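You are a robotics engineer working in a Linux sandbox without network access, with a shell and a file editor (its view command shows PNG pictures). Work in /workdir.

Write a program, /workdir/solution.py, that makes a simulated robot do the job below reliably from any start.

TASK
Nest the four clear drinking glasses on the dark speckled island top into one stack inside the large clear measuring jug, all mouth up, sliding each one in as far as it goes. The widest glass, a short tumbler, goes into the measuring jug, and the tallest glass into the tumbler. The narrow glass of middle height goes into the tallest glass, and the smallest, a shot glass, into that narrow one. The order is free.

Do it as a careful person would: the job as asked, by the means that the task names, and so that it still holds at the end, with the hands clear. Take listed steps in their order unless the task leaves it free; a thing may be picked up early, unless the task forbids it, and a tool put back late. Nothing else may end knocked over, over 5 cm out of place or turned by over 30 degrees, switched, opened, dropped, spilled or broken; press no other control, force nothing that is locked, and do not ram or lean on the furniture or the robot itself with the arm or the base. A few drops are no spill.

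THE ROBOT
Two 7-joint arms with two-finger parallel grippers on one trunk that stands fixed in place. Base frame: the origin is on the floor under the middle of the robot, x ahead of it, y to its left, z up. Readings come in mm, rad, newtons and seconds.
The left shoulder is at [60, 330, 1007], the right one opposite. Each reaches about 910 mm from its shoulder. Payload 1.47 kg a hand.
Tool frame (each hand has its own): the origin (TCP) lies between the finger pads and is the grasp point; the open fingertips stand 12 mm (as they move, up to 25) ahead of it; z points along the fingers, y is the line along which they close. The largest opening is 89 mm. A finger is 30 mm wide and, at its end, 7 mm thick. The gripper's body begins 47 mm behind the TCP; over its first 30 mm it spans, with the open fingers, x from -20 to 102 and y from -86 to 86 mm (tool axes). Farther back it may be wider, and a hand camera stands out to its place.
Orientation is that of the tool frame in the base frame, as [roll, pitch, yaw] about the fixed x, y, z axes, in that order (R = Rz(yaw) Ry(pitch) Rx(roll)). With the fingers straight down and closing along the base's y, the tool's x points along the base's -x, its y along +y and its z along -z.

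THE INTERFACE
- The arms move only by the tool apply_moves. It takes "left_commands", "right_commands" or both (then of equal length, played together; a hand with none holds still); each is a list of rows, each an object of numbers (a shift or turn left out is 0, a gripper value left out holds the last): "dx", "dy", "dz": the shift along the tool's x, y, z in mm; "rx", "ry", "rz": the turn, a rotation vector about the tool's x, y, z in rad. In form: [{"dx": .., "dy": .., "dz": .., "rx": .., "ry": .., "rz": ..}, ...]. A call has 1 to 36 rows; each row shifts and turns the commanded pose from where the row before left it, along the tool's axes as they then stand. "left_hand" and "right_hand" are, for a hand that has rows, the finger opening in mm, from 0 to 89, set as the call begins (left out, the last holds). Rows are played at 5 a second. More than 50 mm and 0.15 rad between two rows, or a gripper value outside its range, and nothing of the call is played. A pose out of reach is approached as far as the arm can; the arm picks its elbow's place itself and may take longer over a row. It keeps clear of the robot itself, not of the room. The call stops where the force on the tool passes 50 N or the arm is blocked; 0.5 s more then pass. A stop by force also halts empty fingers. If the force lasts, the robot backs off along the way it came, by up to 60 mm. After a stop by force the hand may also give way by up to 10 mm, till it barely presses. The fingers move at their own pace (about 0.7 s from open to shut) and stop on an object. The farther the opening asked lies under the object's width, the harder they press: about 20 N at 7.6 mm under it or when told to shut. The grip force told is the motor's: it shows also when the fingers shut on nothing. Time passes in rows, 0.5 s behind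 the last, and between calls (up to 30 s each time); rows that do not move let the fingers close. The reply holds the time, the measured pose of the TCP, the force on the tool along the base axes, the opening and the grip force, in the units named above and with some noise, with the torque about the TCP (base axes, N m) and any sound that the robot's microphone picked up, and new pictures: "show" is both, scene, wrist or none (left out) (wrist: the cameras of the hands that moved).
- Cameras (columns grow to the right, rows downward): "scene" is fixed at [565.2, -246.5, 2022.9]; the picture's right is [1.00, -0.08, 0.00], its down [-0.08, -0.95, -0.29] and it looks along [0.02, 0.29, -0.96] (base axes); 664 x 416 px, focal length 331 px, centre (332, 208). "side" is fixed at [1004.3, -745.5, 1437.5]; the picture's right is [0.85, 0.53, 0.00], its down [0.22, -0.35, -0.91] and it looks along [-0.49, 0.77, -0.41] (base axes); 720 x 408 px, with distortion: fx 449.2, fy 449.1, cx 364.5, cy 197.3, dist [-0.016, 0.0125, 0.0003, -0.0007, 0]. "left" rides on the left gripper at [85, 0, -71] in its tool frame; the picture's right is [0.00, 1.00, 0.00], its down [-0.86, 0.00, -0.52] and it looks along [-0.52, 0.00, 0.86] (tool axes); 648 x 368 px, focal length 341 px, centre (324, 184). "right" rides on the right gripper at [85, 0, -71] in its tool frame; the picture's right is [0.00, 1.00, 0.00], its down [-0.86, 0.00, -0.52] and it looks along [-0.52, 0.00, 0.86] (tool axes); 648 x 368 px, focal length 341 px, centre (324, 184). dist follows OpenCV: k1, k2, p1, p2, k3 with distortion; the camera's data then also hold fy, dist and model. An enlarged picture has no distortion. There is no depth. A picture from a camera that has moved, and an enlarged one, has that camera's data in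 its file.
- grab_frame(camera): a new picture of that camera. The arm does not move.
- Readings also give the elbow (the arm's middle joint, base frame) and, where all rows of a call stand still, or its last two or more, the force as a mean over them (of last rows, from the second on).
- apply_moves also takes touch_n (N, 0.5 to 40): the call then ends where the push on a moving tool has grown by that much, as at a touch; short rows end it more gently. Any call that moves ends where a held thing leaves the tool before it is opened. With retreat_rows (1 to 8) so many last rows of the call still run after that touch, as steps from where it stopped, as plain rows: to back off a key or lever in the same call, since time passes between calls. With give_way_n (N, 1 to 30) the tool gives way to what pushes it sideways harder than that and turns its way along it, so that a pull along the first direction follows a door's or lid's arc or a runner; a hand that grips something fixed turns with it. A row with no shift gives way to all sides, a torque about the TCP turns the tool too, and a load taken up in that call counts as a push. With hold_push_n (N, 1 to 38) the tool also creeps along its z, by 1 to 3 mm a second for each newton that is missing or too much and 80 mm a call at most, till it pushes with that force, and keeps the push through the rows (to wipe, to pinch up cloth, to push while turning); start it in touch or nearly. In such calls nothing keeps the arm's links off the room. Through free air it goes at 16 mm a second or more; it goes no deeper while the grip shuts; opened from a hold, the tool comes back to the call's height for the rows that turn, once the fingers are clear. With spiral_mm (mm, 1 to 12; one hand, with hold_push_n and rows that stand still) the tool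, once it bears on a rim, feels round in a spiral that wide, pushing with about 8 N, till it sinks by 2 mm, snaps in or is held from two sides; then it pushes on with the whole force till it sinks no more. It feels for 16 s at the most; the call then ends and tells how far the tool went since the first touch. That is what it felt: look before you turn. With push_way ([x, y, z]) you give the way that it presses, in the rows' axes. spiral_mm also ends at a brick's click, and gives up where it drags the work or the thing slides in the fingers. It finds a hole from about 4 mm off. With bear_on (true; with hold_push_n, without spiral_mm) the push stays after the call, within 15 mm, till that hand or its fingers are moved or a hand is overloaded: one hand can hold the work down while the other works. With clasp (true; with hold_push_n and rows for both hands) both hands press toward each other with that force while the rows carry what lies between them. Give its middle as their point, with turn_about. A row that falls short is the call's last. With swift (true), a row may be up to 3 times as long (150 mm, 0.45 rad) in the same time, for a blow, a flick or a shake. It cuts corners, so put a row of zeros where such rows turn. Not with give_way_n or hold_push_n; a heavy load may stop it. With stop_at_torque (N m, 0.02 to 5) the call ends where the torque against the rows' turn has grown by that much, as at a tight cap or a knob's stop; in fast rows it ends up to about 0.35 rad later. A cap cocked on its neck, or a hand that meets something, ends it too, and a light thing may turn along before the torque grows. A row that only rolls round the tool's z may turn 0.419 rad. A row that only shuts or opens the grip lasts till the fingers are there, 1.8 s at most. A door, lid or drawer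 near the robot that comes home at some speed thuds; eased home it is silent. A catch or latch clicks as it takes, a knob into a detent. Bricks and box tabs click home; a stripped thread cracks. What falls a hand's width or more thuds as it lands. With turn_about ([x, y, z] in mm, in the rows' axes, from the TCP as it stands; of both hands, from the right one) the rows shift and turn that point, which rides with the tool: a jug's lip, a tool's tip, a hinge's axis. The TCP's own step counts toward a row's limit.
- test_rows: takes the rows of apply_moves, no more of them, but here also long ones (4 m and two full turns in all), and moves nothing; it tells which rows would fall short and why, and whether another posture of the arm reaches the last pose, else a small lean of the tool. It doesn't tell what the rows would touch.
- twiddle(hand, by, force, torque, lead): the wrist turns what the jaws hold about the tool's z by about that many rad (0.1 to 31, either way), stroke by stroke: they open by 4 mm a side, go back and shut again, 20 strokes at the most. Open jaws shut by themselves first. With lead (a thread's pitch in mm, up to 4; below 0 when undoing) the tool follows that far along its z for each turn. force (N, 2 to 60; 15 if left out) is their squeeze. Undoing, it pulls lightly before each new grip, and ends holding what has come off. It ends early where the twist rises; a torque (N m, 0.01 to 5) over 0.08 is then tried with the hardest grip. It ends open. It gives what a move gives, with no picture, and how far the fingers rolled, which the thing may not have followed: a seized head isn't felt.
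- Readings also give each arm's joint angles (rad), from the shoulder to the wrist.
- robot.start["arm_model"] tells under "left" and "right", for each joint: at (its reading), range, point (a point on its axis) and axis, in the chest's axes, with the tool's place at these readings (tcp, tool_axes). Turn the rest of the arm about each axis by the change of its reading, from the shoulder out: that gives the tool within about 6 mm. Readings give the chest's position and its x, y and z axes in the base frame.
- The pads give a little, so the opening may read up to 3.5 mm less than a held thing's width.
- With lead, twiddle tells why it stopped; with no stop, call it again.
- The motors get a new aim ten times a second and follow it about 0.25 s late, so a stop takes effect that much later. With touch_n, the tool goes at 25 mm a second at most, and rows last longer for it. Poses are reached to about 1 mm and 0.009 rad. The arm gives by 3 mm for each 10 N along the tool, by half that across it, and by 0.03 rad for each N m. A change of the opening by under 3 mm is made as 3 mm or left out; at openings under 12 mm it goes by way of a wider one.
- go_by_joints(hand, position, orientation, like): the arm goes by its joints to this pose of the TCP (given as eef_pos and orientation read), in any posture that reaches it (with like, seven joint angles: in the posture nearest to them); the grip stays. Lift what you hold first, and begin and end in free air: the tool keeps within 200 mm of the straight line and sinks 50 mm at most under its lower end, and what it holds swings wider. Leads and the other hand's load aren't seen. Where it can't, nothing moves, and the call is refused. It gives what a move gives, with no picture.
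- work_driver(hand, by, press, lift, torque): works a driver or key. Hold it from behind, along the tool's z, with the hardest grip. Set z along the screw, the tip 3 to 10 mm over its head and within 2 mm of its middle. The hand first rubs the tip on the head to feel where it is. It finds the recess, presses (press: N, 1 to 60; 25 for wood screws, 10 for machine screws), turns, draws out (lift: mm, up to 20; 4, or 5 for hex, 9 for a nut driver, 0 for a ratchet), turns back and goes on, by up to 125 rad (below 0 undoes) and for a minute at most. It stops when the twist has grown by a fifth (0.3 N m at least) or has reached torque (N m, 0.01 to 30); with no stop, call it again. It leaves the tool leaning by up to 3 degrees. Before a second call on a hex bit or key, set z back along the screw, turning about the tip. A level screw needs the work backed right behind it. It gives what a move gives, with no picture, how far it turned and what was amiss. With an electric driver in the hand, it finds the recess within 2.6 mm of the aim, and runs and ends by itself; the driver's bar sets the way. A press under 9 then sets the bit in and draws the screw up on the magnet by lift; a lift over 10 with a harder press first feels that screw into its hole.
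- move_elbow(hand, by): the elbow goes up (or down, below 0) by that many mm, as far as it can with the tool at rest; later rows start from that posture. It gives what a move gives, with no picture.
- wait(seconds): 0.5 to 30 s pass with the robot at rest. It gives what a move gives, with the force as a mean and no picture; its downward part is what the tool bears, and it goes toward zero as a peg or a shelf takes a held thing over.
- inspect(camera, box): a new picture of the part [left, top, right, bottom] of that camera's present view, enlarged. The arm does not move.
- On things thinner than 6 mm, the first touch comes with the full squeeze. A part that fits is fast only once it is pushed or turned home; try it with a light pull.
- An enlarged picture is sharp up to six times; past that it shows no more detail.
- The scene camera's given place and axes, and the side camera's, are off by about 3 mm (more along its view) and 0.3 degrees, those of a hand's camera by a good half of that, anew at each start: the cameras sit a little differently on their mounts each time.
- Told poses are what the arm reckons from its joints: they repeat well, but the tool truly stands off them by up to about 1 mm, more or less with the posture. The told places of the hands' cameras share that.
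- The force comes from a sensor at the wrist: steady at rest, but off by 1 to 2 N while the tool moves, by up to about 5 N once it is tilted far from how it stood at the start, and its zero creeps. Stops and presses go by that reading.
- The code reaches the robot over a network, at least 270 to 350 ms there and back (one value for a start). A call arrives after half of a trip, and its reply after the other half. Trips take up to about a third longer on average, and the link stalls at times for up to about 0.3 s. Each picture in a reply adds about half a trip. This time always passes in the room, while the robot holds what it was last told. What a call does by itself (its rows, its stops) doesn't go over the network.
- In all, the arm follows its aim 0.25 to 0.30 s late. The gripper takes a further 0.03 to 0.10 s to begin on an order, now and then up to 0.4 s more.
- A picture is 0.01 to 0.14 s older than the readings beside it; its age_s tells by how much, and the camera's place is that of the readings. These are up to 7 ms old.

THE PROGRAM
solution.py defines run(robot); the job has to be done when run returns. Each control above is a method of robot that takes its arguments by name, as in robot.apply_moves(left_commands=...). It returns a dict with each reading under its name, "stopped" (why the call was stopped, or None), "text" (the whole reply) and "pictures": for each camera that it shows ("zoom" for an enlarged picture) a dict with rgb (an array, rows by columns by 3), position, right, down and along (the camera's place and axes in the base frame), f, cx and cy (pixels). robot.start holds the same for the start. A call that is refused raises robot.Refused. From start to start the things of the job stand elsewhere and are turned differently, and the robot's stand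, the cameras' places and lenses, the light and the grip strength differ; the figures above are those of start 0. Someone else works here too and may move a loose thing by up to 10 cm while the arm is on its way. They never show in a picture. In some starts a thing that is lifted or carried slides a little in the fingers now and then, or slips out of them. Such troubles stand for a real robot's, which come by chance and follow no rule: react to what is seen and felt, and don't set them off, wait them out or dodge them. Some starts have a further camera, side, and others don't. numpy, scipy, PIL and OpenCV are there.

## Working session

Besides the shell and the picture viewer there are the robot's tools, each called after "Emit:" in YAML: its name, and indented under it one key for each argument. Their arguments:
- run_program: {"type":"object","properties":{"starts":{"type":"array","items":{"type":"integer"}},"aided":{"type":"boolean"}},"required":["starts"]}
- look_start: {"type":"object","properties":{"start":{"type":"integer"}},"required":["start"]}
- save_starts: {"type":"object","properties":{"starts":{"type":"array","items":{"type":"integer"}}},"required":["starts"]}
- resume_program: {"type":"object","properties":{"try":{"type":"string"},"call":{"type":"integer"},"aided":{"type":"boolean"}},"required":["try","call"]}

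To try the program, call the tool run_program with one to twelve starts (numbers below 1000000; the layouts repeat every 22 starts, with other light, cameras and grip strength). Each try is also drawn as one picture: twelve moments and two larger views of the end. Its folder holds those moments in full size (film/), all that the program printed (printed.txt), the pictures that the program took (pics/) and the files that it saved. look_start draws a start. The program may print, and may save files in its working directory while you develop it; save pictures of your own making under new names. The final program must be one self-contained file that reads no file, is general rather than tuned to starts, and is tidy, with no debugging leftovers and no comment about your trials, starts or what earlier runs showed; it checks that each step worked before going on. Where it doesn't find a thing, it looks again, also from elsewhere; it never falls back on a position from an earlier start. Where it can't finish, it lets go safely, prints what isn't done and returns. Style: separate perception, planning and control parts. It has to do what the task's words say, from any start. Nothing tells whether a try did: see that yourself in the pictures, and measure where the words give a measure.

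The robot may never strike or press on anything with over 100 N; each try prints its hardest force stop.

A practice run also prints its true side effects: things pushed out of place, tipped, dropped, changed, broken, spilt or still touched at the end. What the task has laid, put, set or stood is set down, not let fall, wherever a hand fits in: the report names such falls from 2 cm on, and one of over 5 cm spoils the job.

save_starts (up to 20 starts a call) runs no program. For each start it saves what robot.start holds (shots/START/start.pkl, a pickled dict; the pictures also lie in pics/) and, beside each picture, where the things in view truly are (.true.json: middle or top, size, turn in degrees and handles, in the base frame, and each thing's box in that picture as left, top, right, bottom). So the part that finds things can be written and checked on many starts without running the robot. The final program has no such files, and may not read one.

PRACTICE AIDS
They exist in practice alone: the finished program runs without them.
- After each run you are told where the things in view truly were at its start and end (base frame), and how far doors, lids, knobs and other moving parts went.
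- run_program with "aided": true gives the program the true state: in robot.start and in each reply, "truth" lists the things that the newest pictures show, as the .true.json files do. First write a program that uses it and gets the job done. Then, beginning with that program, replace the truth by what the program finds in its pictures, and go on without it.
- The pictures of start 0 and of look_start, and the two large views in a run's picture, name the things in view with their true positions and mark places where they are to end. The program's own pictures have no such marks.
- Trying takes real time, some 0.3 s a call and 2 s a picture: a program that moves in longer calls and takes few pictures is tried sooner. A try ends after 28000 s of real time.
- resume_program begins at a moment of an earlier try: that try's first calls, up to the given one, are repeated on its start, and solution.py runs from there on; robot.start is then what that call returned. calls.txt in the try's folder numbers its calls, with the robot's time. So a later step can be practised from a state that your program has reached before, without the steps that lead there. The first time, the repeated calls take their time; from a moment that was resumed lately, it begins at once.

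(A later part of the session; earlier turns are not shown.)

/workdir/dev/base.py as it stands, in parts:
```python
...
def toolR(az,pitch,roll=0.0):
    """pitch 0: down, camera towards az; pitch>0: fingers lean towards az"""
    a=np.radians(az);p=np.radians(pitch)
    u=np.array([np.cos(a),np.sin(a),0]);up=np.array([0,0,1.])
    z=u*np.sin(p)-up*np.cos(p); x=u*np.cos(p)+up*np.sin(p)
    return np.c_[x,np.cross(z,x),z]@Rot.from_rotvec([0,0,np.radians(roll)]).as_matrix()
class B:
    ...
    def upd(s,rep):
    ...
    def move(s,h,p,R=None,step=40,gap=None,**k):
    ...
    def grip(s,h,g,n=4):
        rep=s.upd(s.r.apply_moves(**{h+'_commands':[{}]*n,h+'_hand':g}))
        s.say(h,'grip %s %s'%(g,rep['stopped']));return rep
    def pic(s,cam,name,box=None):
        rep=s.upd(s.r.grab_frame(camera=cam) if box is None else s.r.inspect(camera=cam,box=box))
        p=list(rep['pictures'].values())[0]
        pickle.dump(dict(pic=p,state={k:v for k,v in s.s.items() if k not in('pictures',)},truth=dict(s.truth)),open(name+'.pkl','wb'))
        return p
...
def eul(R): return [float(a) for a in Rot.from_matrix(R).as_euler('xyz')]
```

```bash
cd /workdir; grep -E "LIFTED|name|^wait|STOP" runs/004_start3/printed.txt | cut -c1-190; python3 -c "
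import pickle,numpy as np,cv2
ims=[pickle.load(open(f'runs/004_start3/{n}.pkl','rb'))['pic']['rgb'] for n in('overtum','overcid')]
cv2.imwrite('v/a.png',np.hstack(ims)[...,::-1])"
```

```text
wait left t 12.2 [516.5, 269.5, 1018.2] [3.141, -0.003, 0.005] F [0.3, -0.2, -1.9] M [0.03, 0.05, 0.0] gap 45.6 0.1
LIFTED tumbler 5 left t 15.4 [516.0, 268.3, 1029.9] [-3.14, 0.004, -0.003] F [-0.2, 0.1, -2.1] M [0.0, -0.04, -0.01] gap 46.5 0.0
{'name': 'tumbler', 'centre': [516.0, 268.0, 962.0], 'size': [70.0, 67.0, 100.0], 'yaw': -112.0, 'tilt': 0, 'foot_top_z': [912.0, 1012.0]}
wait left t 23.9 [516.2, 269.5, 1016.1] [3.138, 0.0, -0.005] F [0.8, -0.5, 0.6] M [0.01, -0.08, 0.0] gap 46.8 0.1
LIFTED tumbler 9 left t 26.9 [516.2, 268.5, 1024.1] [3.138, 0.002, -0.005] F [-0.2, -0.3, -2.0] M [0.05, -0.03, 0.0] gap 46.5 0.1
{'name': 'tumbler', 'centre': [517.0, 269.0, 958.0], 'size': [70.0, 67.0, 100.0], 'yaw': -111.0, 'tilt': 0, 'foot_top_z': [908.0, 1008.0]}
wait left t 34.9 [515.4, 269.1, 1010.5] [3.14, 0.0, 0.004] F [-0.5, 0.4, 0.5] M [0.06, -0.02, 0.01] gap 45.9 0.1
LIFTED tumbler 14 left t 38.2 [516.0, 268.6, 1019.9] [3.138, 0.002, -0.005] F [0.1, -0.2, -1.6] M [0.02, 0.02, 0.0] gap 45.6 0.2
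{'name': 'tumbler', 'centre': [516.0, 271.0, 953.0], 'size': [70.0, 67.0, 100.0], 'yaw': -109.0, 'tilt': 1, 'foot_top_z': [901.0, 1004.0]}
wait left t 46.7 [516.0, 269.1, 1001.7] [3.136, -0.003, -0.003] F [-0.3, 0.1, -1.9] M [-0.02, -0.04, 0.0] gap 45.0 0.1
LIFTED tumbler 22 left t 49.9 [516.2, 269.3, 1012.5] [-3.138, -0.004, -0.004] F [0.1, 0.1, -2.1] M [-0.02, 0.02, 0.0] gap 45.0 0.0
{'name': 'tumbler', 'centre': [516.0, 271.0, 962.0], 'size': [70.0, 67.0, 100.0], 'yaw': -107.0, 'tilt': 1, 'foot_top_z': [911.0, 1013.0]}
wait left t 64.0 [542.2, 486.2, 1027.8] [-3.142, -0.001, 0.0] F [0.0, -0.1, -1.1] M [0.01, 0.0, 0.01] gap 34.1 0.1
LIFTED cider glass 5 left t 67.2 [541.9, 485.6, 1039.9] [-3.142, -0.001, 0.0] F [0.2, -0.4, -1.1] M [0.05, 0.04, 0.0] gap 34.1 0.1
{'name': 'cider glass', 'centre': [542.0, 486.0, 968.0], 'size': [54.0, 51.0, 110.0], 'yaw': 177.0, 'tilt': 0, 'foot_top_z': [913.0, 1023.0]}
wait left t 75.5 [542.5, 486.0, 1025.3] [-3.142, -0.001, 0.0] F [-0.4, -0.3, -0.1] M [-0.01, -0.03, 0.0] gap 34.1 0.2
LIFTED cider glass 9 left t 78.7 [542.0, 485.8, 1034.7] [-3.142, -0.001, 0.0] F [-0.1, 0.3, -1.6] M [-0.04, -0.01, 0.0] gap 34.1 0.0
{'name': 'cider glass', 'centre': [542.0, 486.0, 962.0], 'size': [54.0, 51.0, 110.0], 'yaw': 177.0, 'tilt': 1, 'foot_top_z': [907.0, 1018.0]}
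wait left t 87.0 [542.3, 485.7, 1021.7] [3.142, -0.002, 0.0] F [-0.1, -0.8, 2.0] M [-0.01, -0.09, -0.01] gap 34.4 0.1
LIFTED cider glass 14 left t 90.0 [542.2, 486.2, 1028.6] [3.142, -0.002, 0.0] F [-0.1, 0.1, -2.1] M [0.0, -0.02, 0.0] gap 34.1 0.2
{'name': 'cider glass', 'centre': [543.0, 486.0, 962.0], 'size': [54.0, 51.0, 110.0], 'yaw': -180.0, 'tilt': 0, 'foot_top_z': [907.0, 1017.0]}
wait left t 98.5 [542.9, 485.7, 1013.4] [-3.14, 0.005, 0.0] F [0.3, -0.7, 2.9] M [0.06, 0.01, -0.01] gap 34.1 0.1
LIFTED cider glass 22 left t 101.5 [541.0, 486.0, 1020.2] [-3.142, -0.002, 0.0] F [0.1, -0.2, -1.9] M [0.03, 0.02, 0.0] gap 34.1 0.2
{'name': 'cider glass', 'centre': [542.0, 486.0, 962.0], 'size': [54.0, 51.0, 110.0], 'yaw': -180.0, 'tilt': 1, 'foot_top_z': [906.0, 1017.0]}
```

View /workdir/v/a.png

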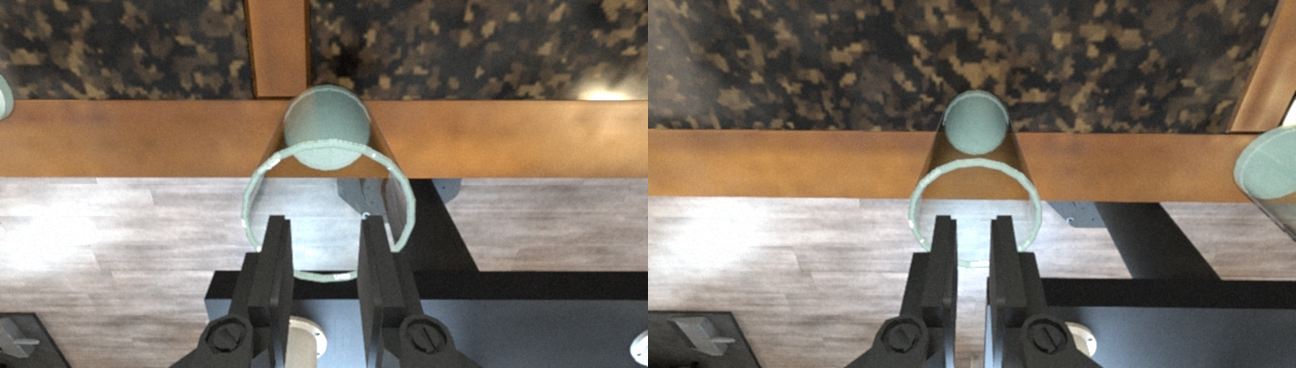

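```bash
cd /workdir; cat > dev/e3.py <<'E'
def run(robot):
    b=B(robot);h='left'
    say=b.say;b.say=lambda *a:None
    R=toolR(0,0)
    b.upd(robot.go_by_joints(hand=h,position=[480,300,1200],orientation=eul(R)))
    for name,gs in (('tumbler',(38,40,42,44,46,48,51,55)),('cider glass',(22,24,26,28,30,32,34,37,40,44))):
        t=b.truth[name];x,y,_=t['centre'];top=t['foot_top_z'][1];D=t['size'][0]
        g0=13 if D<60 else 24
        b.move(h,[x,y,top+60],R,gap=g0)
        for g in gs:
            depth=7
            b.move(h,[x,y,top+24.5-depth],R,step=5)
            f0=b.upd(robot.wait(seconds=1))['left_force'][2]
            r=b.grip(h,g)
            b.move(h,[x,y,top+24.5-depth+4],R,step=5)
            r=b.upd(robot.wait(seconds=1));print(name,g,'gap',r['left_finger_gap'],r['left_grip_force'],'dF',round(r['left_force'][2]-f0,1))
            b.move(h,[x,y,top+24.5-depth],R,step=5)
            b.grip(h,g0)
        b.move(h,[x,y,top+80],R)
    print(r['text'][:600])
E
cat dev/base.py dev/e3.py > solution.py
```

```text
(no output)
```

Emit:
run_program:
  starts: [3]
  aided: true

```text
start 3: the program ran to its end; ended at 207 s after 131 calls; force stops 0; side effects: none; picture: runs/005_start3/film.png
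truly, at the start (base frame, mm): tumbler middle [516.0, 269.0, 950.0], turned -111.0 degrees; measuring jug top [612.0, 0.0, 904.0], turned 0.0 degrees; tall glass middle [537.0, -252.0, 970.0], turned -14.0 degrees; tumbler top [516.0, 269.0, 908.0], turned -111.0 degrees; cider glass middle [542.0, 486.0, 955.0], turned 176.0 degrees; tall glass top [537.0, -252.0, 908.0], turned -14.0 degrees; tot glass middle [727.0, -110.0, 938.0], turned -19.0 degrees; cider glass top [542.0, 486.0, 908.0], turned 176.0 degrees; measuring jug middle [627.0, 0.0, 972.0], turned 0.0 degrees
truly, at the end (base frame, mm): tumbler middle [560.0, 201.0, 950.0], turned -110.0 degrees; measuring jug top [612.0, 0.0, 904.0], turned 0.0 degrees; tall glass middle [537.0, -252.0, 970.0], turned -14.0 degrees; tumbler top [560.0, 201.0, 908.0], turned -110.0 degrees; cider glass middle [540.0, 487.0, 955.0], turned 162.0 degrees; tall glass top [537.0, -252.0, 908.0], turned -14.0 degrees; tot glass middle [727.0, -110.0, 938.0], turned -19.0 degrees; cider glass top [540.0, 487.0, 908.0], turned 162.0 degrees; egg middle [678.0, 427.0, 936.0], turned -176.0 degrees; egg middle [730.0, 431.0, 936.0], turned -176.0 degrees; egg middle [734.0, 379.0, 936.0], turned -176.0 degrees; small egg rack middle [732.0, 405.0, 918.0], turned -176.0 degrees; egg middle [782.0, 434.0, 936.0], turned -176.0 degrees; egg middle [786.0, 382.0, 936.0], turned -176.0 degrees; milk jug middle [678.0, 228.0, 960.0], turned -100.0 degrees; napkin drawer middle [648.0, 513.0, 743.0], slid to 0.0 (shut 0.0, open 257.0)
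truly, parts that move: napkin drawer slides from 0 (shut) to 257 (open) mm: 0 at the start, 0 to 0 on the way, 0 at the end
tumbler 38 gap 38.1 0.1 dF -0.4
tumbler 40 gap 40.0 0.1 dF -0.6
tumbler 42 gap 41.9 0.0 dF 0.0
tumbler 44 gap 44.0 0.2 dF -0.1
tumbler 46 gap 45.9 0.0 dF 0.1
tumbler 48 gap 48.0 0.1 dF 0.2
tumbler 51 gap 50.8 0.1 dF 0.0
tumbler 55 gap 54.9 0.0 dF -0.1
cider glass 22 gap 21.1 0.0 dF -2.2
cider glass 24 gap 23.2 0.2 dF -1.7
cider glass 26 gap 25.1 0.0 dF -1.9
cider glass 28 gap 28.8 0.1 dF -1.8
cider glass 30 gap 30.1 0.1 dF -1.9
cider glass 32 gap 32.9 0.1 dF -2.1
cider glass 34 gap 34.4 0.0 dF -2.0
cider glass 37 gap 37.5 0.1 dF -2.4
cider glass 40 gap 40.3 0.0 dF -1.8
cider glass 44 gap 45.3 0.0 dF -1.7
clock: 202.0
left_eef_pos: [542.9, 486.1, 1031.5]
left_orientation: [-3.14, 0.002, -0.002]
left_force: [0.1, -0.2, -1.5]
left_mean force: [0.06, -0.25, -1.5]
left_moment: [0.04, 0.02, 0.0]
left_finger_gap: 45.3
left_grip_force: 0.0
left_joint angles: [-0.229, 0.098, -0.087, 1.738, 0.007, 1.307, -0.319]
left_elbow: [138.0, 353.0, 1293.1]
right_eef_pos: [309.9, -80.3, 1269.4]
right_orientation: [-3.14, 0.0, -3.141]
right_force: [-0.1, 0.5, -0.4]
right_mean force: [-0.13, 0.39, -0.4]
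right_moment: [-0.07, -0.02, 0.02]
right_finger_gap: 88.7
right_grip_force: 0.1
right_joint angles: [0.689, -0.187
```

```bash
cd /workdir; ls runs/005_start3/film; tail -12 runs/005_start3/calls.txt; cat > dev/e4.py <<'E'
def run(robot):
    b=B(robot);h='left'
    say=b.say;b.say=lambda *a:None
    R=toolR(0,0)
    b.upd(robot.go_by_joints(hand=h,position=[480,300,1200],orientation=eul(R)))
    for name,gs in (('cider glass',(14,17,20,23,28,44)),('tumbler',(30,33,36,39,42,60))):
        t=b.truth[name];x,y,_=t['centre'];top=t['foot_top_z'][1];D=t['size'][0]
        g0=0 if D<60 else 20
        b.move(h,[x,y,top+60],R,gap=g0)
        b.pic(h,'x')
        t=b.truth[name];x,y,_=t['centre']
        b.move(h,[x,y,top+60],R,gap=g0)
        for g in gs:
            depth=7
            b.move(h,[x,y,top+24.5-depth],R,step=5)
            f0=b.upd(robot.wait(seconds=1))['left_mean force'][2]
            r=b.grip(h,g)
            b.move(h,[x,y,top+24.5-depth+4],R,step=5)
            r=b.upd(robot.wait(seconds=1));print(name,g,'gap',r['left_finger_gap'],r['left_grip_force'],'dF',round(r['left_mean force'][2]-f0,1))
            b.pic(h,name[:3]+str(g),[204,160,444,296])
            b.move(h,[x,y,top+24.5-depth],R,step=5)
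            b.grip(h,g0)
        b.move(h,[x,y,top+80],R)
E
cat dev/base.py dev/e4.py > solution.py
```

```text
00_0s.png
01_18s.png
02_29s.png
03_47s.png
04_65s.png
05_84s.png
06_95s.png
07_113s.png
08_136s.png
09_162s.png
10_182s.png
11_207s.png
120 188.3 s apply_moves
121 190.1 s wait
122 191.2 s apply_moves
123 193.5 s apply_moves
124 194.6 s apply_moves
125 196.3 s wait
126 198.8 s apply_moves
127 200.2 s apply_moves
128 202.0 s wait
129 203.0 s apply_moves
130 205.3 s apply_moves
131 206.6 s apply_moves
```

Emit:
run_program:
  starts: [3]
  aided: true

```text
start 3: the program ran to its end; ended at 151 s after 105 calls; force stops 0; side effects: none; picture: runs/006_start3/film.png
truly, at the start (base frame, mm): tumbler middle [516.0, 269.0, 950.0], turned -111.0 degrees; measuring jug top [612.0, 0.0, 904.0], turned 0.0 degrees; tall glass middle [537.0, -252.0, 970.0], turned -14.0 degrees; tumbler top [516.0, 269.0, 908.0], turned -111.0 degrees; cider glass middle [542.0, 486.0, 955.0], turned 176.0 degrees; tall glass top [537.0, -252.0, 908.0], turned -14.0 degrees; tot glass middle [727.0, -110.0, 938.0], turned -19.0 degrees; cider glass top [542.0, 486.0, 908.0], turned 176.0 degrees; measuring jug middle [627.0, 0.0, 972.0], turned 0.0 degrees
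truly, at the end (base frame, mm): tumbler middle [521.0, 280.0, 950.0], turned -111.0 degrees; measuring jug top [612.0, 0.0, 904.0], turned 0.0 degrees; tall glass middle [537.0, -252.0, 970.0], turned -14.0 degrees; tumbler top [521.0, 280.0, 908.0], turned -111.0 degrees; cider glass middle [542.0, 486.0, 955.0], turned 176.0 degrees; tall glass top [537.0, -252.0, 908.0], turned -14.0 degrees; tot glass middle [727.0, -110.0, 938.0], turned -19.0 degrees; cider glass top [542.0, 486.0, 908.0], turned 176.0 degrees; milk jug middle [678.0, 228.0, 960.0], turned -100.0 degrees; egg middle [678.0, 427.0, 936.0], turned -176.0 degrees; egg middle [734.0, 379.0, 936.0], turned -176.0 degrees; small egg rack middle [732.0, 405.0, 918.0], turned -176.0 degrees; egg middle [730.0, 431.0, 936.0], turned -176.0 degrees; measuring jug middle [627.0, 0.0, 972.0], turned 0.0 degrees; egg middle [786.0, 382.0, 936.0], turned -176.0 degrees; egg middle [782.0, 434.0, 936.0], turned -176.0 degrees
truly, parts that move: napkin drawer slides from 0 (shut) to 257 (open) mm: 0 at the start, 0 to 0 on the way, 0 at the end
cider glass 14 gap 13.9 0.0 dF -0.7
cider glass 17 gap 16.7 0.1 dF 0.3
cider glass 20 gap 19.5 0.0 dF -1.1
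cider glass 23 gap 22.3 0.0 dF -2.0
cider glass 28 gap 28.5 0.0 dF -1.5
cider glass 44 gap 45.3 0.1 dF -1.7
tumbler 30 gap 30.1 0.0 dF -0.7
tumbler 33 gap 32.9 0.0 dF -0.1
tumbler 36 gap 36.0 0.0 dF -0.4
tumbler 39 gap 38.4 0.1 dF -1.2
tumbler 42 gap 41.2 0.0 dF -2.3
tumbler 60 gap 61.1 0.0 dF -1.6
```

```bash
cd /workdir; python3 -c "
import pickle,numpy as np,cv2
ims=[pickle.load(open(f'runs/006_start3/{n}.pkl','rb'))['pic']['rgb'] for n in('cid14','cid23','cid28','cid44','tum36','tum60')]
cv2.imwrite('v/a.png',np.vstack([np.hstack(ims[i:i+2]) for i in (0,2,4)])[...,::-1])"
```

```text
(no output)
```

View /workdir/v/a.png

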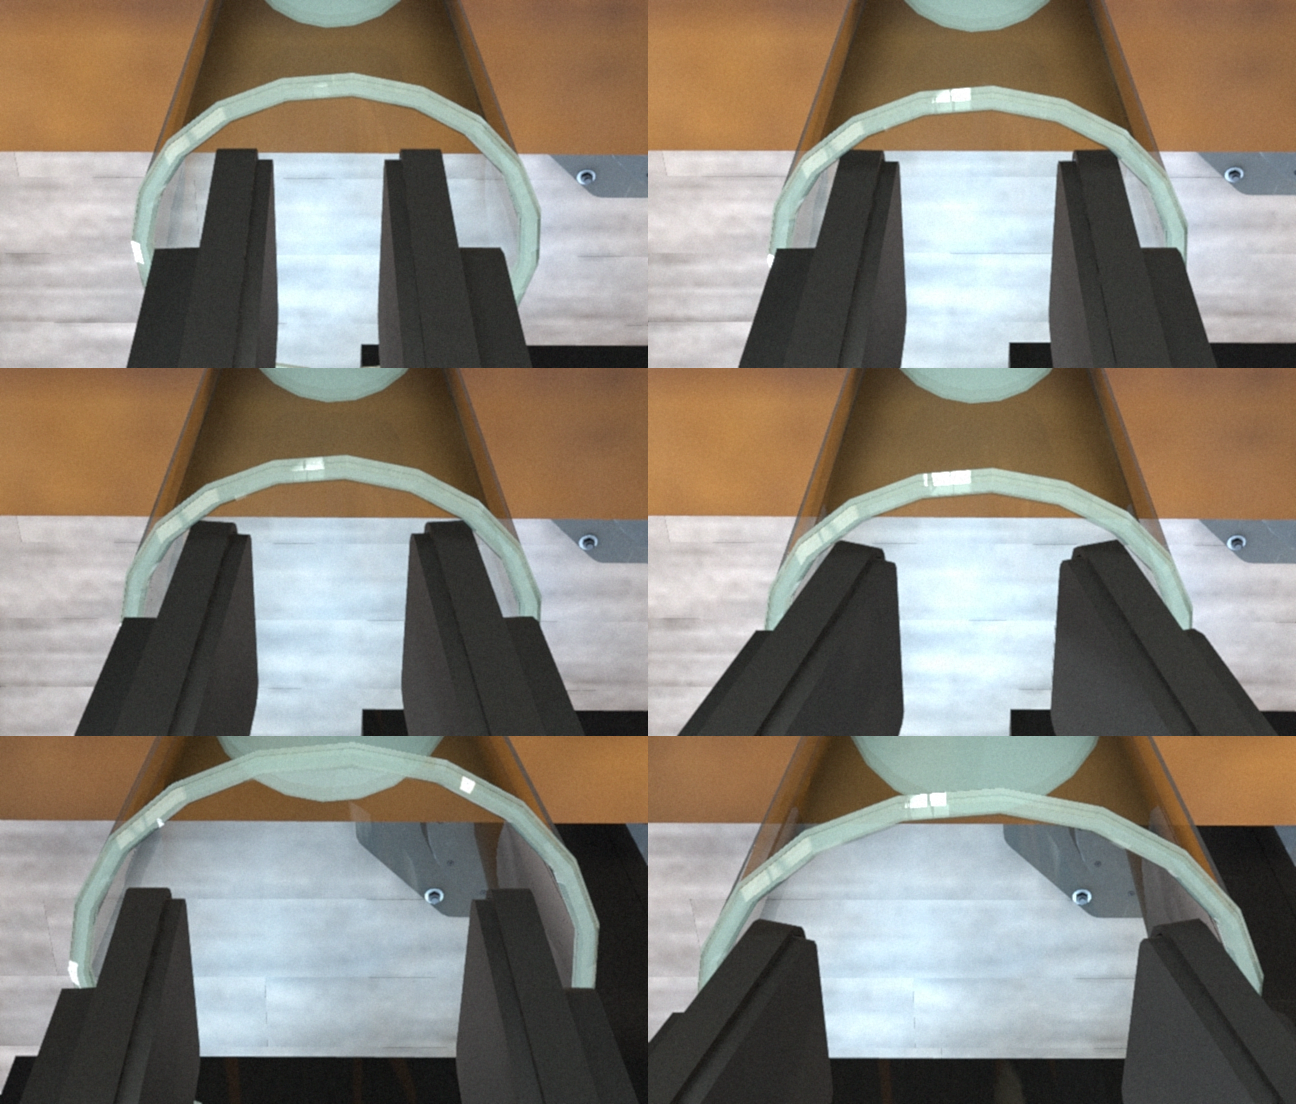

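```bash
cd /workdir; cat > dev/e5.py <<'E'
def run(robot):
    b=B(robot);h='left'
    say=b.say;b.say=lambda *a:None
    def T(n,cam='scene'):
        b.upd(robot.grab_frame(camera=cam));t=b.truth[n];print('   T',n,t['centre'],t['tilt'],t['foot_top_z']);return np.array(t['centre'][:2]),t['foot_top_z'][1]
    def F(h,t):
        r=b.upd(robot.wait(seconds=1));print(t,r[h+'_eef_pos'],r[h+'_mean force'],r[h+'_moment'],r[h+'_finger_gap'],r[h+'_grip_force'],r[h+'_joint angles'])
    R=toolR(-20,0)
    b.upd(robot.go_by_joints(hand=h,position=[480,200,1200],orientation=eul(R)))
    b.upd(robot.go_by_joints(hand='right',position=[450,-300,1200],orientation=eul(toolR(10,0))))
    p,top=T('tall glass')
    b.move(h,[*p,1080],R);p,top=T('tall glass',h);b.move(h,[*p,1080],R);F(h,'empty')
    b.move(h,[*p,top+5],R);b.grip(h,0);b.move(h,[*p,top+30],R);F(h,'tall')
    q,t2=T('tumbler')
    b.move(h,[560,90,1160],R);b.move(h,[*q,1160],R);b.pic(h,'tall_over')
    r=b.move(h,[*q,1040],R,step=5,touch_n=5);F(h,'touch');T('tall glass',h);b.grip(h,80);T('tall glass',h)
    b.move(h,[*q,1120],R)
    p,top=T('cider glass',h)
    b.move(h,[*p,1120],R,gap=0);p,top=T('cider glass',h);b.move(h,[*p,top+50],R);b.move(h,[*p,top+16.5],R,step=5);F(h,'empty');b.grip(h,25)
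    b.move(h,[*p,1186],R);F(h,'cider');b.move(h,[*q,1186],R);b.pic(h,'cider_over')
    r=b.move(h,[*q,1030],R,step=5,touch_n=5);F(h,'touch');T('cider glass',h);b.grip(h,12);T('cider glass',h)
    b.move(h,[*q,1120],R);b.pic(h,'cider_in')
    b.move(h,[450,330,1200],R)
    h='right'
    p,top=T('tot glass');az=np.degrees(np.arctan2(p[1]+330,p[0]-60));R2=toolR(az,50)
    g=np.array([*p,top-12])
    b.move(h,g-R2[:,2]*100+[0,0,60],R2);b.pic(h,'tot_far');p,top=T('tot glass',h);g=np.array([*p,top-12])
    b.move(h,g-R2[:,2]*60,R2);b.pic(h,'tot_near');b.move(h,g,R2);F(h,'empty');b.grip(h,0);b.pic(h,'tot_grip');b.move(h,g+[0,0,40],R2);F(h,'tot');T('tot glass',h)
    b.move(h,[660,-120,1010],R2);b.move(h,[605,12,990],R2);b.move(h,[605,12,955],R2,step=5,touch_n=4);F(h,'touch');b.grip(h,89);b.move(h,[560,0,1080],R2)
    b.move(h,[600,-250,1150],R2)
    h='left'
    p,top=T('tot glass');b.move(h,[560,90,1150],R,gap=0);b.move(h,[*p,top+50],R);p,top=T('tot glass',h);b.move(h,[*p,top+50],R);b.move(h,[*p,top+16.5],R,step=5,touch_n=4);F(h,'empty');b.grip(h,17)
    b.move(h,[*p,top+60],R);F(h,'tot');b.pic(h,'tot_in_grip');b.move(h,[560,90,1155],R);b.move(h,[*q,1155],R)
    r=b.move(h,[*q,1010],R,step=5,touch_n=5);F(h,'touch');T('tot glass',h);b.grip(h,0);T('tot glass',h)
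    b.move(h,[*q,1120],R);b.pic(h,'tot_in')
    b.move(h,[450,330,1200],R)
    h='right'
    j=np.array(b.truth['measuring jug top']['top'][:2]);az=np.arctan2(j[1]+330,j[0]-60)-0.07;R3=toolR(np.degrees(az),50)
    g=np.array([j[0]+57*np.sin(az),j[1]-57*np.cos(az),1042])
    b.move(h,g+[-60,-30,100],R3,gap=35);b.pic(h,'jug_far');b.move(h,g+[0,0,50],R3);b.pic(h,'jug_near');b.move(h,g,R3,step=5,touch_n=4);F(h,'empty');b.grip(h,0);F(h,'shut')
    b.move(h,g+[0,0,20],R3,step=5);F(h,'jug');b.pic(h,'jug_held');print(b.truth.get('measuring jug'))
    b.move(h,g+[-100,-150,20],R3,step=20);b.move(h,g+[-100,-150,-3],R3,step=5,touch_n=8);F(h,'down');b.grip(h,35);b.move(h,g+[-100,-150,80],R3)
E
cat dev/base.py dev/e5.py > solution.py
```

```text
(no output)
```

Emit:
run_program:
  starts: [13]
  aided: true

```text
start 13: the program ran to its end; ended at 162 s after 97 calls; force stops 0; side effects: measuring jug was pushed out of place; picture: runs/007_start13/film.png
truly, at the start (base frame, mm): tumbler middle [592.0, 190.0, 950.0], turned -29.0 degrees; measuring jug top [789.0, 67.0, 904.0], turned 0.0 degrees; tall glass middle [605.0, 12.0, 970.0], turned -40.0 degrees; tumbler top [592.0, 190.0, 908.0], turned -29.0 degrees; cider glass middle [559.0, 333.0, 955.0], turned -80.0 degrees; tall glass top [605.0, 12.0, 908.0], turned -40.0 degrees; tot glass middle [886.0, -142.0, 938.0], turned 53.0 degrees; cider glass top [559.0, 333.0, 908.0], turned -80.0 degrees
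truly, at the end (base frame, mm): tumbler middle [591.0, 190.0, 950.0], turned -29.0 degrees; measuring jug top [695.0, -90.0, 904.0], turned -5.0 degrees; tall glass middle [592.0, 189.0, 987.0], turned -40.0 degrees; tumbler top [591.0, 190.0, 908.0], turned -29.0 degrees; cider glass middle [559.0, 332.0, 955.0], turned -80.0 degrees; tall glass top [591.0, 190.0, 925.0], turned -40.0 degrees; tot glass middle [683.0, 33.0, 938.0], turned 14.0 degrees; cider glass top [559.0, 332.0, 908.0], turned -80.0 degrees; measuring jug middle [710.0, -91.0, 972.0], turned -5.0 degrees; milk jug middle [730.0, 228.0, 960.0], turned -100.0 degrees; egg middle [730.0, 427.0, 936.0], turned -176.0 degrees; wire basket middle [975.0, -410.0, 952.0], turned 180.0 degrees; egg middle [786.0, 379.0, 936.0], turned -176.0 degrees; egg middle [782.0, 431.0, 936.0], turned -176.0 degrees; small egg rack middle [784.0, 405.0, 918.0], turned -176.0 degrees
truly, parts that move: string drawer slides from 0 (shut) to 257 (open) mm: 0 at the start, 0 to 0 on the way, 0 at the end
asked; the commanded pose now lies on the row's line, as far along as the tool got
touch [593.5, 189.6, 1074.1] [-0.31, 0.46, -0.1] [-0.06, -0.07, -0.01] 24.9 0.0 [0.311, 0.265, -0.065, 1.401, 0.012, 1.477, -0.099]
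   T cider glass [559.0, 332.0, 955.0] 0 [900.0, 1010.0]
   T cider glass [559.0, 332.0, 955.0] 0 [900.0, 1010.0]
   T tot glass [886.0, -142.0, 938.0] 0 [900.0, 975.0]
   T tot glass [886.0, -142.0, 938.0] 0 [900.0, 975.0]
empty [885.7, -143.5, 960.5] [0.28, -0.07, 0.38] [0.01, 0.05, 0.03] 88.9 0.1 [0.059, 0.953, 0.253, 1.066, -0.442, 0.286, 0.265]
tot [885.9, -141.2, 1002.7] [0.21, 0.17, -0.4] [-0.02, 0.08, -0.01] 46.0 27.3 [0.056, 0.916, 0.286, 1.016, -0.421, 0.372, 0.22]
   T tot glass [887.0, -142.0, 980.0] 1 [942.0, 1018.0]
   STOP stopped in row 8 (right hand): the force on the tool changed by as much as was asked; the commanded pose now lies on the row's line, as far along as the tool got
touch [604.6, 13.3, 960.5] [0.3, 0.17, 0.43] [-0.03, 0.07, 0.02] 46.0 27.1 [0.705, 0.265, -0.185, 1.993, -1.372, 0.195, 1.602]
   T tot glass [606.0, 14.0, 938.0] 0 [900.0, 975.0]
   T tot glass [687.0, 39.0, 938.0] 0 [900.0, 975.0]
empty [666.6, 35.0, 1013.2] [-0.34, 0.46, -0.12] [-0.08, -0.06, -0.01] 0.0 22.4 [0.447, 0.963, 0.023, 0.457, -0.019, 1.717, 0.108]
tot [666.6, 34.9, 1013.2] [-0.28, 0.51, -0.1] [-0.11, -0.06, -0.01] 16.7 0.1 [0.447, 0.963, 0.023, 0.457, -0.019, 1.717, 0.108]
   STOP stopped in row 25 (left hand): the force on the tool changed by as much as was asked; the commanded pose now lies on the row's line, as far along as the tool got
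touch [591.8, 189.4, 1042.0] [-0.05, 0.2, 0.22] [-0.03, -0.03, 0.0] 16.7 0.0 [0.271, 0.251, -0.014, 1.51, 0.003, 1.384, -0.091]
   T tot glass [687.0, 39.0, 938.0] 0 [900.0, 975.0]
   T tot glass [687.0, 39.0, 938.0] 0 [900.0, 975.0]
empty [812.4, 14.9, 1041.8] [0.12, 0.29, 1.03] [-0.09, 0.12, -0.02] 34.8 0.0 [0.693, 0.808, -0.414, 1.119, 0.55, 0.41, -0.3]
shut [812.7, 14.8, 1042.4] [-1.1, 0.01, 3.41] [0.04, 0.12, 0.03] 8.4 27.9 [0.688, 0.81, -0.408, 1.115, 0.553, 0.41, -0.304]
jug [813.0, 15.5, 1059.4] [0.23, 0.23, -0.99] [-0.12, 0.03, -0.02] 8.4 28.0 [0.691, 0.81, -0.433, 1.066, 0.524, 0.469, -0.271]
{'name': 'measuring jug', 'centre': [810.0, 62.0, 987.0], 'size': [173.0, 120.0, 145.0], 'yaw': -4.0, 'tilt': 3, 'foot_top_z': [911.0, 1064.0], 'handles': [[890.0, 56.0, 995.0]]}
down [712.9, -137.3, 1045.0] [0.14, -1.78, 5.5] [0.09, 0.26, 0.03] 8.4 28.2 [0.541, 0.248, -0.232, 1.894, 0.778, 0.176, -0.792]
```

```bash
cd /workdir; head -24 runs/007_start13/printed.txt | cut -c1-200; python3 -c "
import pickle,numpy as np,cv2
ims=[pickle.load(open(f'runs/007_start13/{n}.pkl','rb'))['pic']['rgb'] for n in('tall_over','cider_over','tot_far','tot_near','tot_grip','jug_far','jug_near','jug_held')]
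cv2.imwrite('v/a.png',np.vstack([np.hstack(ims[i:i+2]) for i in (0,2,4,6)])[...,::-1])"
```

```text
   T tall glass [605.0, 12.0, 970.0] 0 [900.0, 1040.0]
   T tall glass [605.0, 12.0, 970.0] 0 [900.0, 1040.0]
empty [605.0, 12.1, 1078.6] [0.1, 0.2, 0.01] [-0.06, 0.03, 0.01] 88.9 0.2 [0.543, 0.707, -0.035, 0.707, 0.021, 1.733, 0.168]
tall [605.1, 11.7, 1069.6] [-0.12, 0.22, -2.39] [-0.04, -0.04, -0.01] 61.6 28.4 [0.545, 0.679, -0.033, 0.78, 0.019, 1.688, 0.173]
   T tumbler [592.0, 190.0, 950.0] 0 [900.0, 1000.0]
   STOP stopped in row 22 (left hand): the force on the tool changed by as much as was asked; the commanded pose now lies on the row's line, as far along as the tool got
touch [592.3, 190.0, 1062.0] [0.37, 0.55, -2.91] [0.01, -0.1, 0.0] 61.6 28.1 [0.328, 0.257, -0.086, 1.449, 0.023, 1.44, -0.105]
   T tall glass [592.0, 189.0, 987.0] 0 [917.0, 1058.0]
   T tall glass [592.0, 189.0, 987.0] 1 [917.0, 1058.0]
   T cider glass [559.0, 333.0, 955.0] 0 [900.0, 1010.0]
   T cider glass [559.0, 333.0, 955.0] 0 [900.0, 1010.0]
empty [559.2, 332.7, 1025.8] [-0.17, 0.4, -0.02] [-0.05, -0.06, -0.01] 0.0 23.3 [0.155, 0.07, -0.169, 1.791, 0.016, 1.281, -0.368]
cider [558.8, 333.0, 1185.7] [-0.51, 0.11, 0.0] [-0.02, -0.08, -0.01] 24.9 0.1 [0.133, 0.18, -0.168, 1.187, 0.035, 1.777, -0.377]
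   STOP stopped in row 25 (left hand): the force on the tool changed by as much as was asked; the commanded pose now lies on the row's line, as far along as the tool got
touch [593.5, 189.6, 1074.1] [-0.31, 0.46, -0.1] [-0.06, -0.07, -0.01] 24.9 0.0 [0.311, 0.265, -0.065, 1.401, 0.012, 1.477, -0.099]
   T cider glass [559.0, 332.0, 955.0] 0 [900.0, 1010.0]
   T cider glass [559.0, 332.0, 955.0] 0 [900.0, 1010.0]
   T tot glass [886.0, -142.0, 938.0] 0 [900.0, 975.0]
   T tot glass [886.0, -142.0, 938.0] 0 [900.0, 975.0]
empty [885.7, -143.5, 960.5] [0.28, -0.07, 0.38] [0.01, 0.05, 0.03] 88.9 0.1 [0.059, 0.953, 0.253, 1.066, -0.442, 0.286, 0.265]
tot [885.9, -141.2, 1002.7] [0.21, 0.17, -0.4] [-0.02, 0.08, -0.01] 46.0 27.3 [0.056, 0.916, 0.286, 1.016, -0.421, 0.372, 0.22]
   T tot glass [887.0, -142.0, 980.0] 1 [942.0, 1018.0]
   STOP stopped in row 8 (right hand): the force on the tool changed by as much as was asked; the commanded pose now lies on the row's line, as far along as the tool got
touch [604.6, 13.3, 960.5] [0.3, 0.17, 0.43] [-0.03, 0.07, 0.02] 46.0 27.1 [0.705, 0.265, -0.185, 1.993, -1.372, 0.195, 1.602]
```

View /workdir/v/a.png

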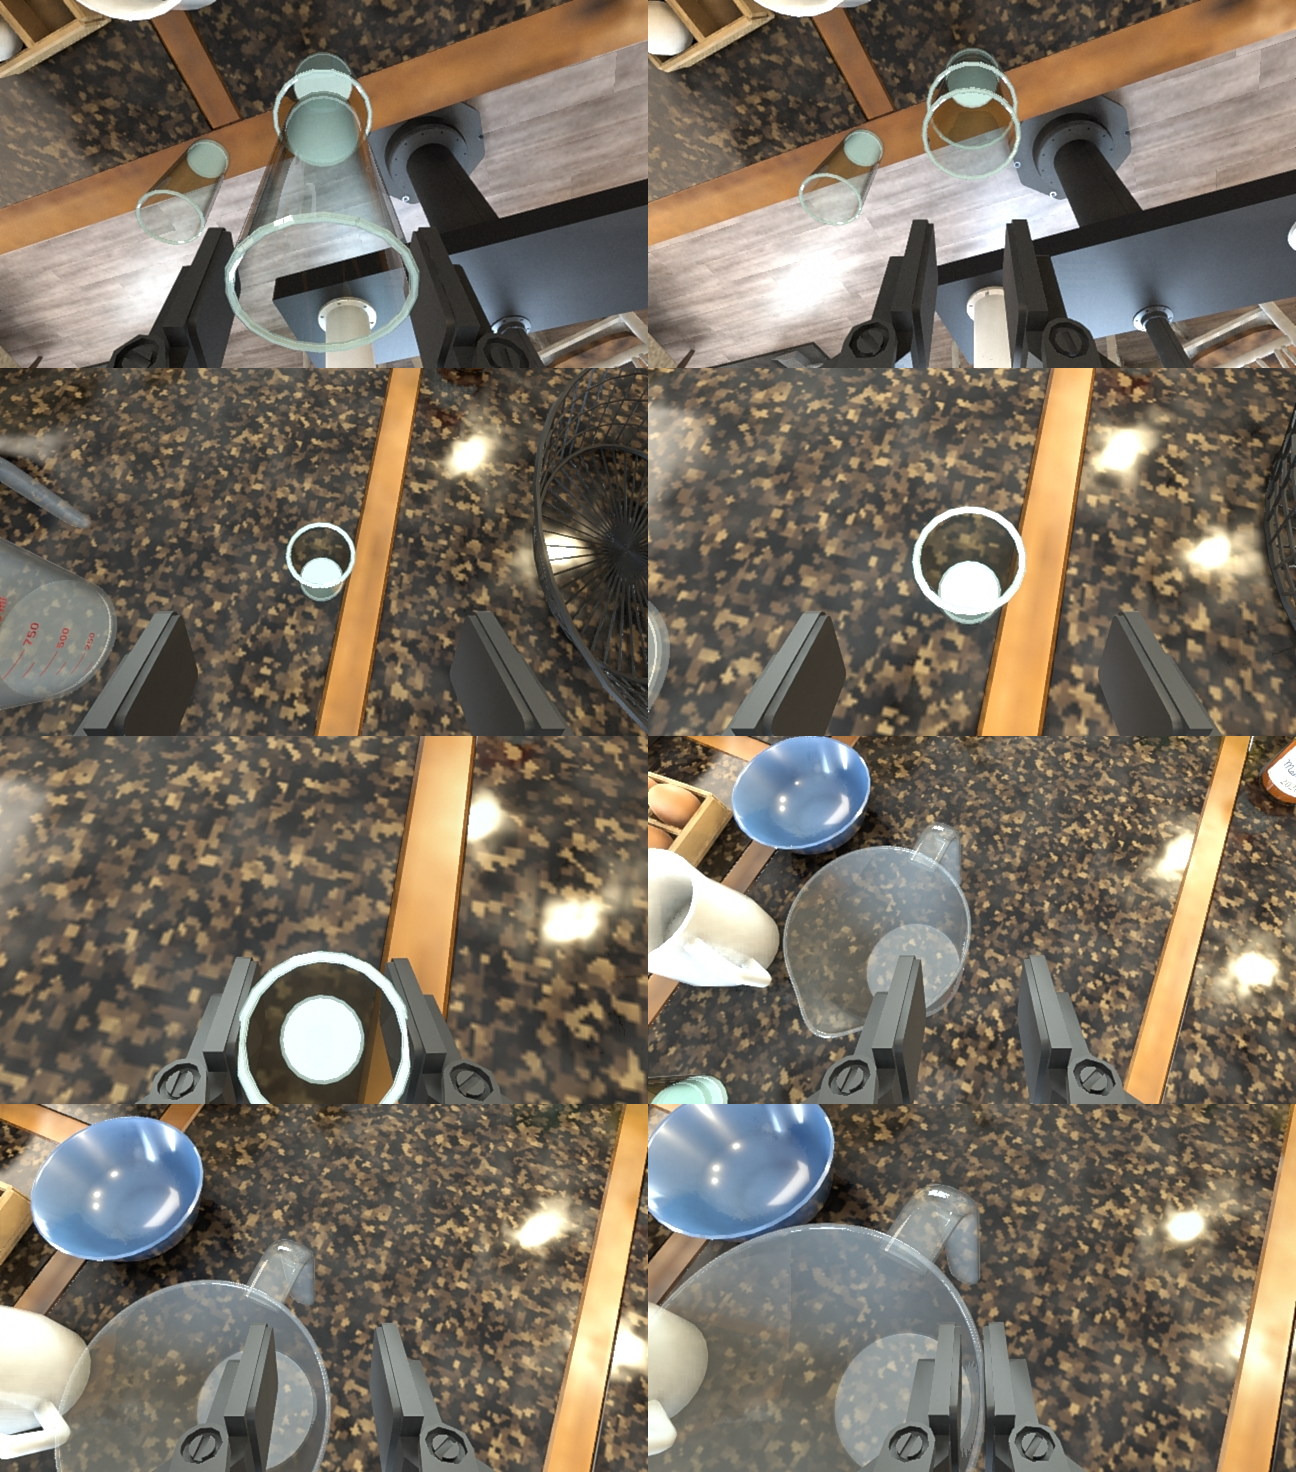

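```bash
cd /workdir; cat > dev/e6.py <<'E'
def run(robot):
    import os
    st=int(os.getcwd().split('start')[-1])
    b=B(robot);h='left'
    say=b.say;b.say=lambda *a:None
    def T(n,cam='scene'):
        b.upd(robot.grab_frame(camera=cam));t=b.truth[n];print('   T',n,t['centre'],t['tilt'],t['foot_top_z'],t['yaw']);return np.array(t['centre'][:2]),t['foot_top_z'][1]
    def F(h,t):
        r=b.upd(robot.wait(seconds=0.6));print(t,r[h+'_eef_pos'],r[h+'_mean force'],r[h+'_finger_gap'],r[h+'_grip_force'])
    def hover(h,n,R,gap):
        p=np.array(b.truth[n]['centre'][:2]);top=b.truth[n]['foot_top_z'][1]
        for i in range(3):
            b.move(h,[*p,top+45],R,gap=gap);p2,top=T(n,h)
            if np.linalg.norm(p2-p)<2:break
            p=p2
        return p2,top
    R=toolR(-20,0)
    b.upd(robot.go_by_joints(hand=h,position=[480,200,1200],orientation=eul(R)))
    if st==13:
        p,top=hover(h,'tall glass',R,89)
        b.move(h,[*p,top+5],R);b.grip(h,0);b.move(h,[*p,top+30],R)
        b.move(h,[560,90,1160],R);q,t2=T('tumbler',h);b.move(h,[*q,1160],R);q,t2=T('tumbler',h);b.move(h,[*q,1160],R)
        for a in (0,4,8,11,15,20,25,29,38,47):
            Ra=toolR(-20+a,0)
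            b.move(h,[*q,1085],Ra,step=20);b.move(h,[*q,1045],Ra,step=2,touch_n=4);F(h,'touch %d'%a);T('tall glass',h);print(b.truth['tumbler']['yaw'])
            b.move(h,[*q,1085],Ra,step=10)
    if st==35:
        b.upd(robot.go_by_joints(hand='right',position=[450,-300,1200],orientation=eul(toolR(10,0))))
        p,top=hover(h,'cider glass',R,89)
        Rp=toolR(-20,20)
        b.move(h,[*p,top+12],Rp);b.grip(h,0);b.move(h,[*p,1180],Rp);q,t2=T('tall glass');b.move(h,[*q,1180],Rp);q,t2=T('tall glass',h);b.move(h,[*q,1180],Rp)
        b.move(h,[*q,1040],Rp,step=5,touch_n=4);F(h,'touch');T('cider glass',h);b.grip(h,80);T('cider glass',h);b.move(h,[*q,1130],Rp);b.pic(h,'cider_in');b.move(h,[450,330,1200],R)
        h='right'
        p,top=T('tot glass');az=np.degrees(np.arctan2(p[1]+330,p[0]-60));R2=toolR(az,50)
        p,top=hover(h,'tot glass',R2,89)
        b.move(h,[*p,top+8],R2);b.grip(h,0);b.move(h,[*p,top+80],R2);b.move(h,[650,-120,1150],R2);b.move(h,[*q,1150],R2);q,t2=T('cider glass',h);b.move(h,[*q,1150],R2);b.pic(h,'tot_over')
        b.move(h,[*q,1040],R2,step=5,touch_n=4);F(h,'touch');T('tot glass',h);r=b.grip(h,80);print(r['text']);T('tot glass',h);b.move(h,[*(q-[20,0]),1100],R2);b.pic(h,'tot_in');T('cider glass',h)
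    if st==57:
        for g,depth in ((25,7),(29,7),(34,7),(42,7),(30,16),(40,16)):
            p,top=hover(h,'cider glass',R,12)
            b.move(h,[*p,top+25-depth],R,step=8);b.grip(h,g);b.move(h,[*p,top+30-depth],R,step=5);F(h,'lift %d %d'%(g,depth));T('cider glass',h)
            b.upd(robot.wait(seconds=8));T('cider glass',h)
            r=b.upd(robot.apply_moves(left_commands=[{'dz':-10},{'dz':10},{'dz':-10},{'dz':10},{'dx':30},{'dx':-30},{'dy':30},{'dy':-30}]));print(r['stopped']);T('cider glass',h)
            b.move(h,[*p,top+25-depth],R,step=5);b.grip(h,12)
E
cat dev/base.py dev/e6.py > solution.py
```

```text
(no output)
```

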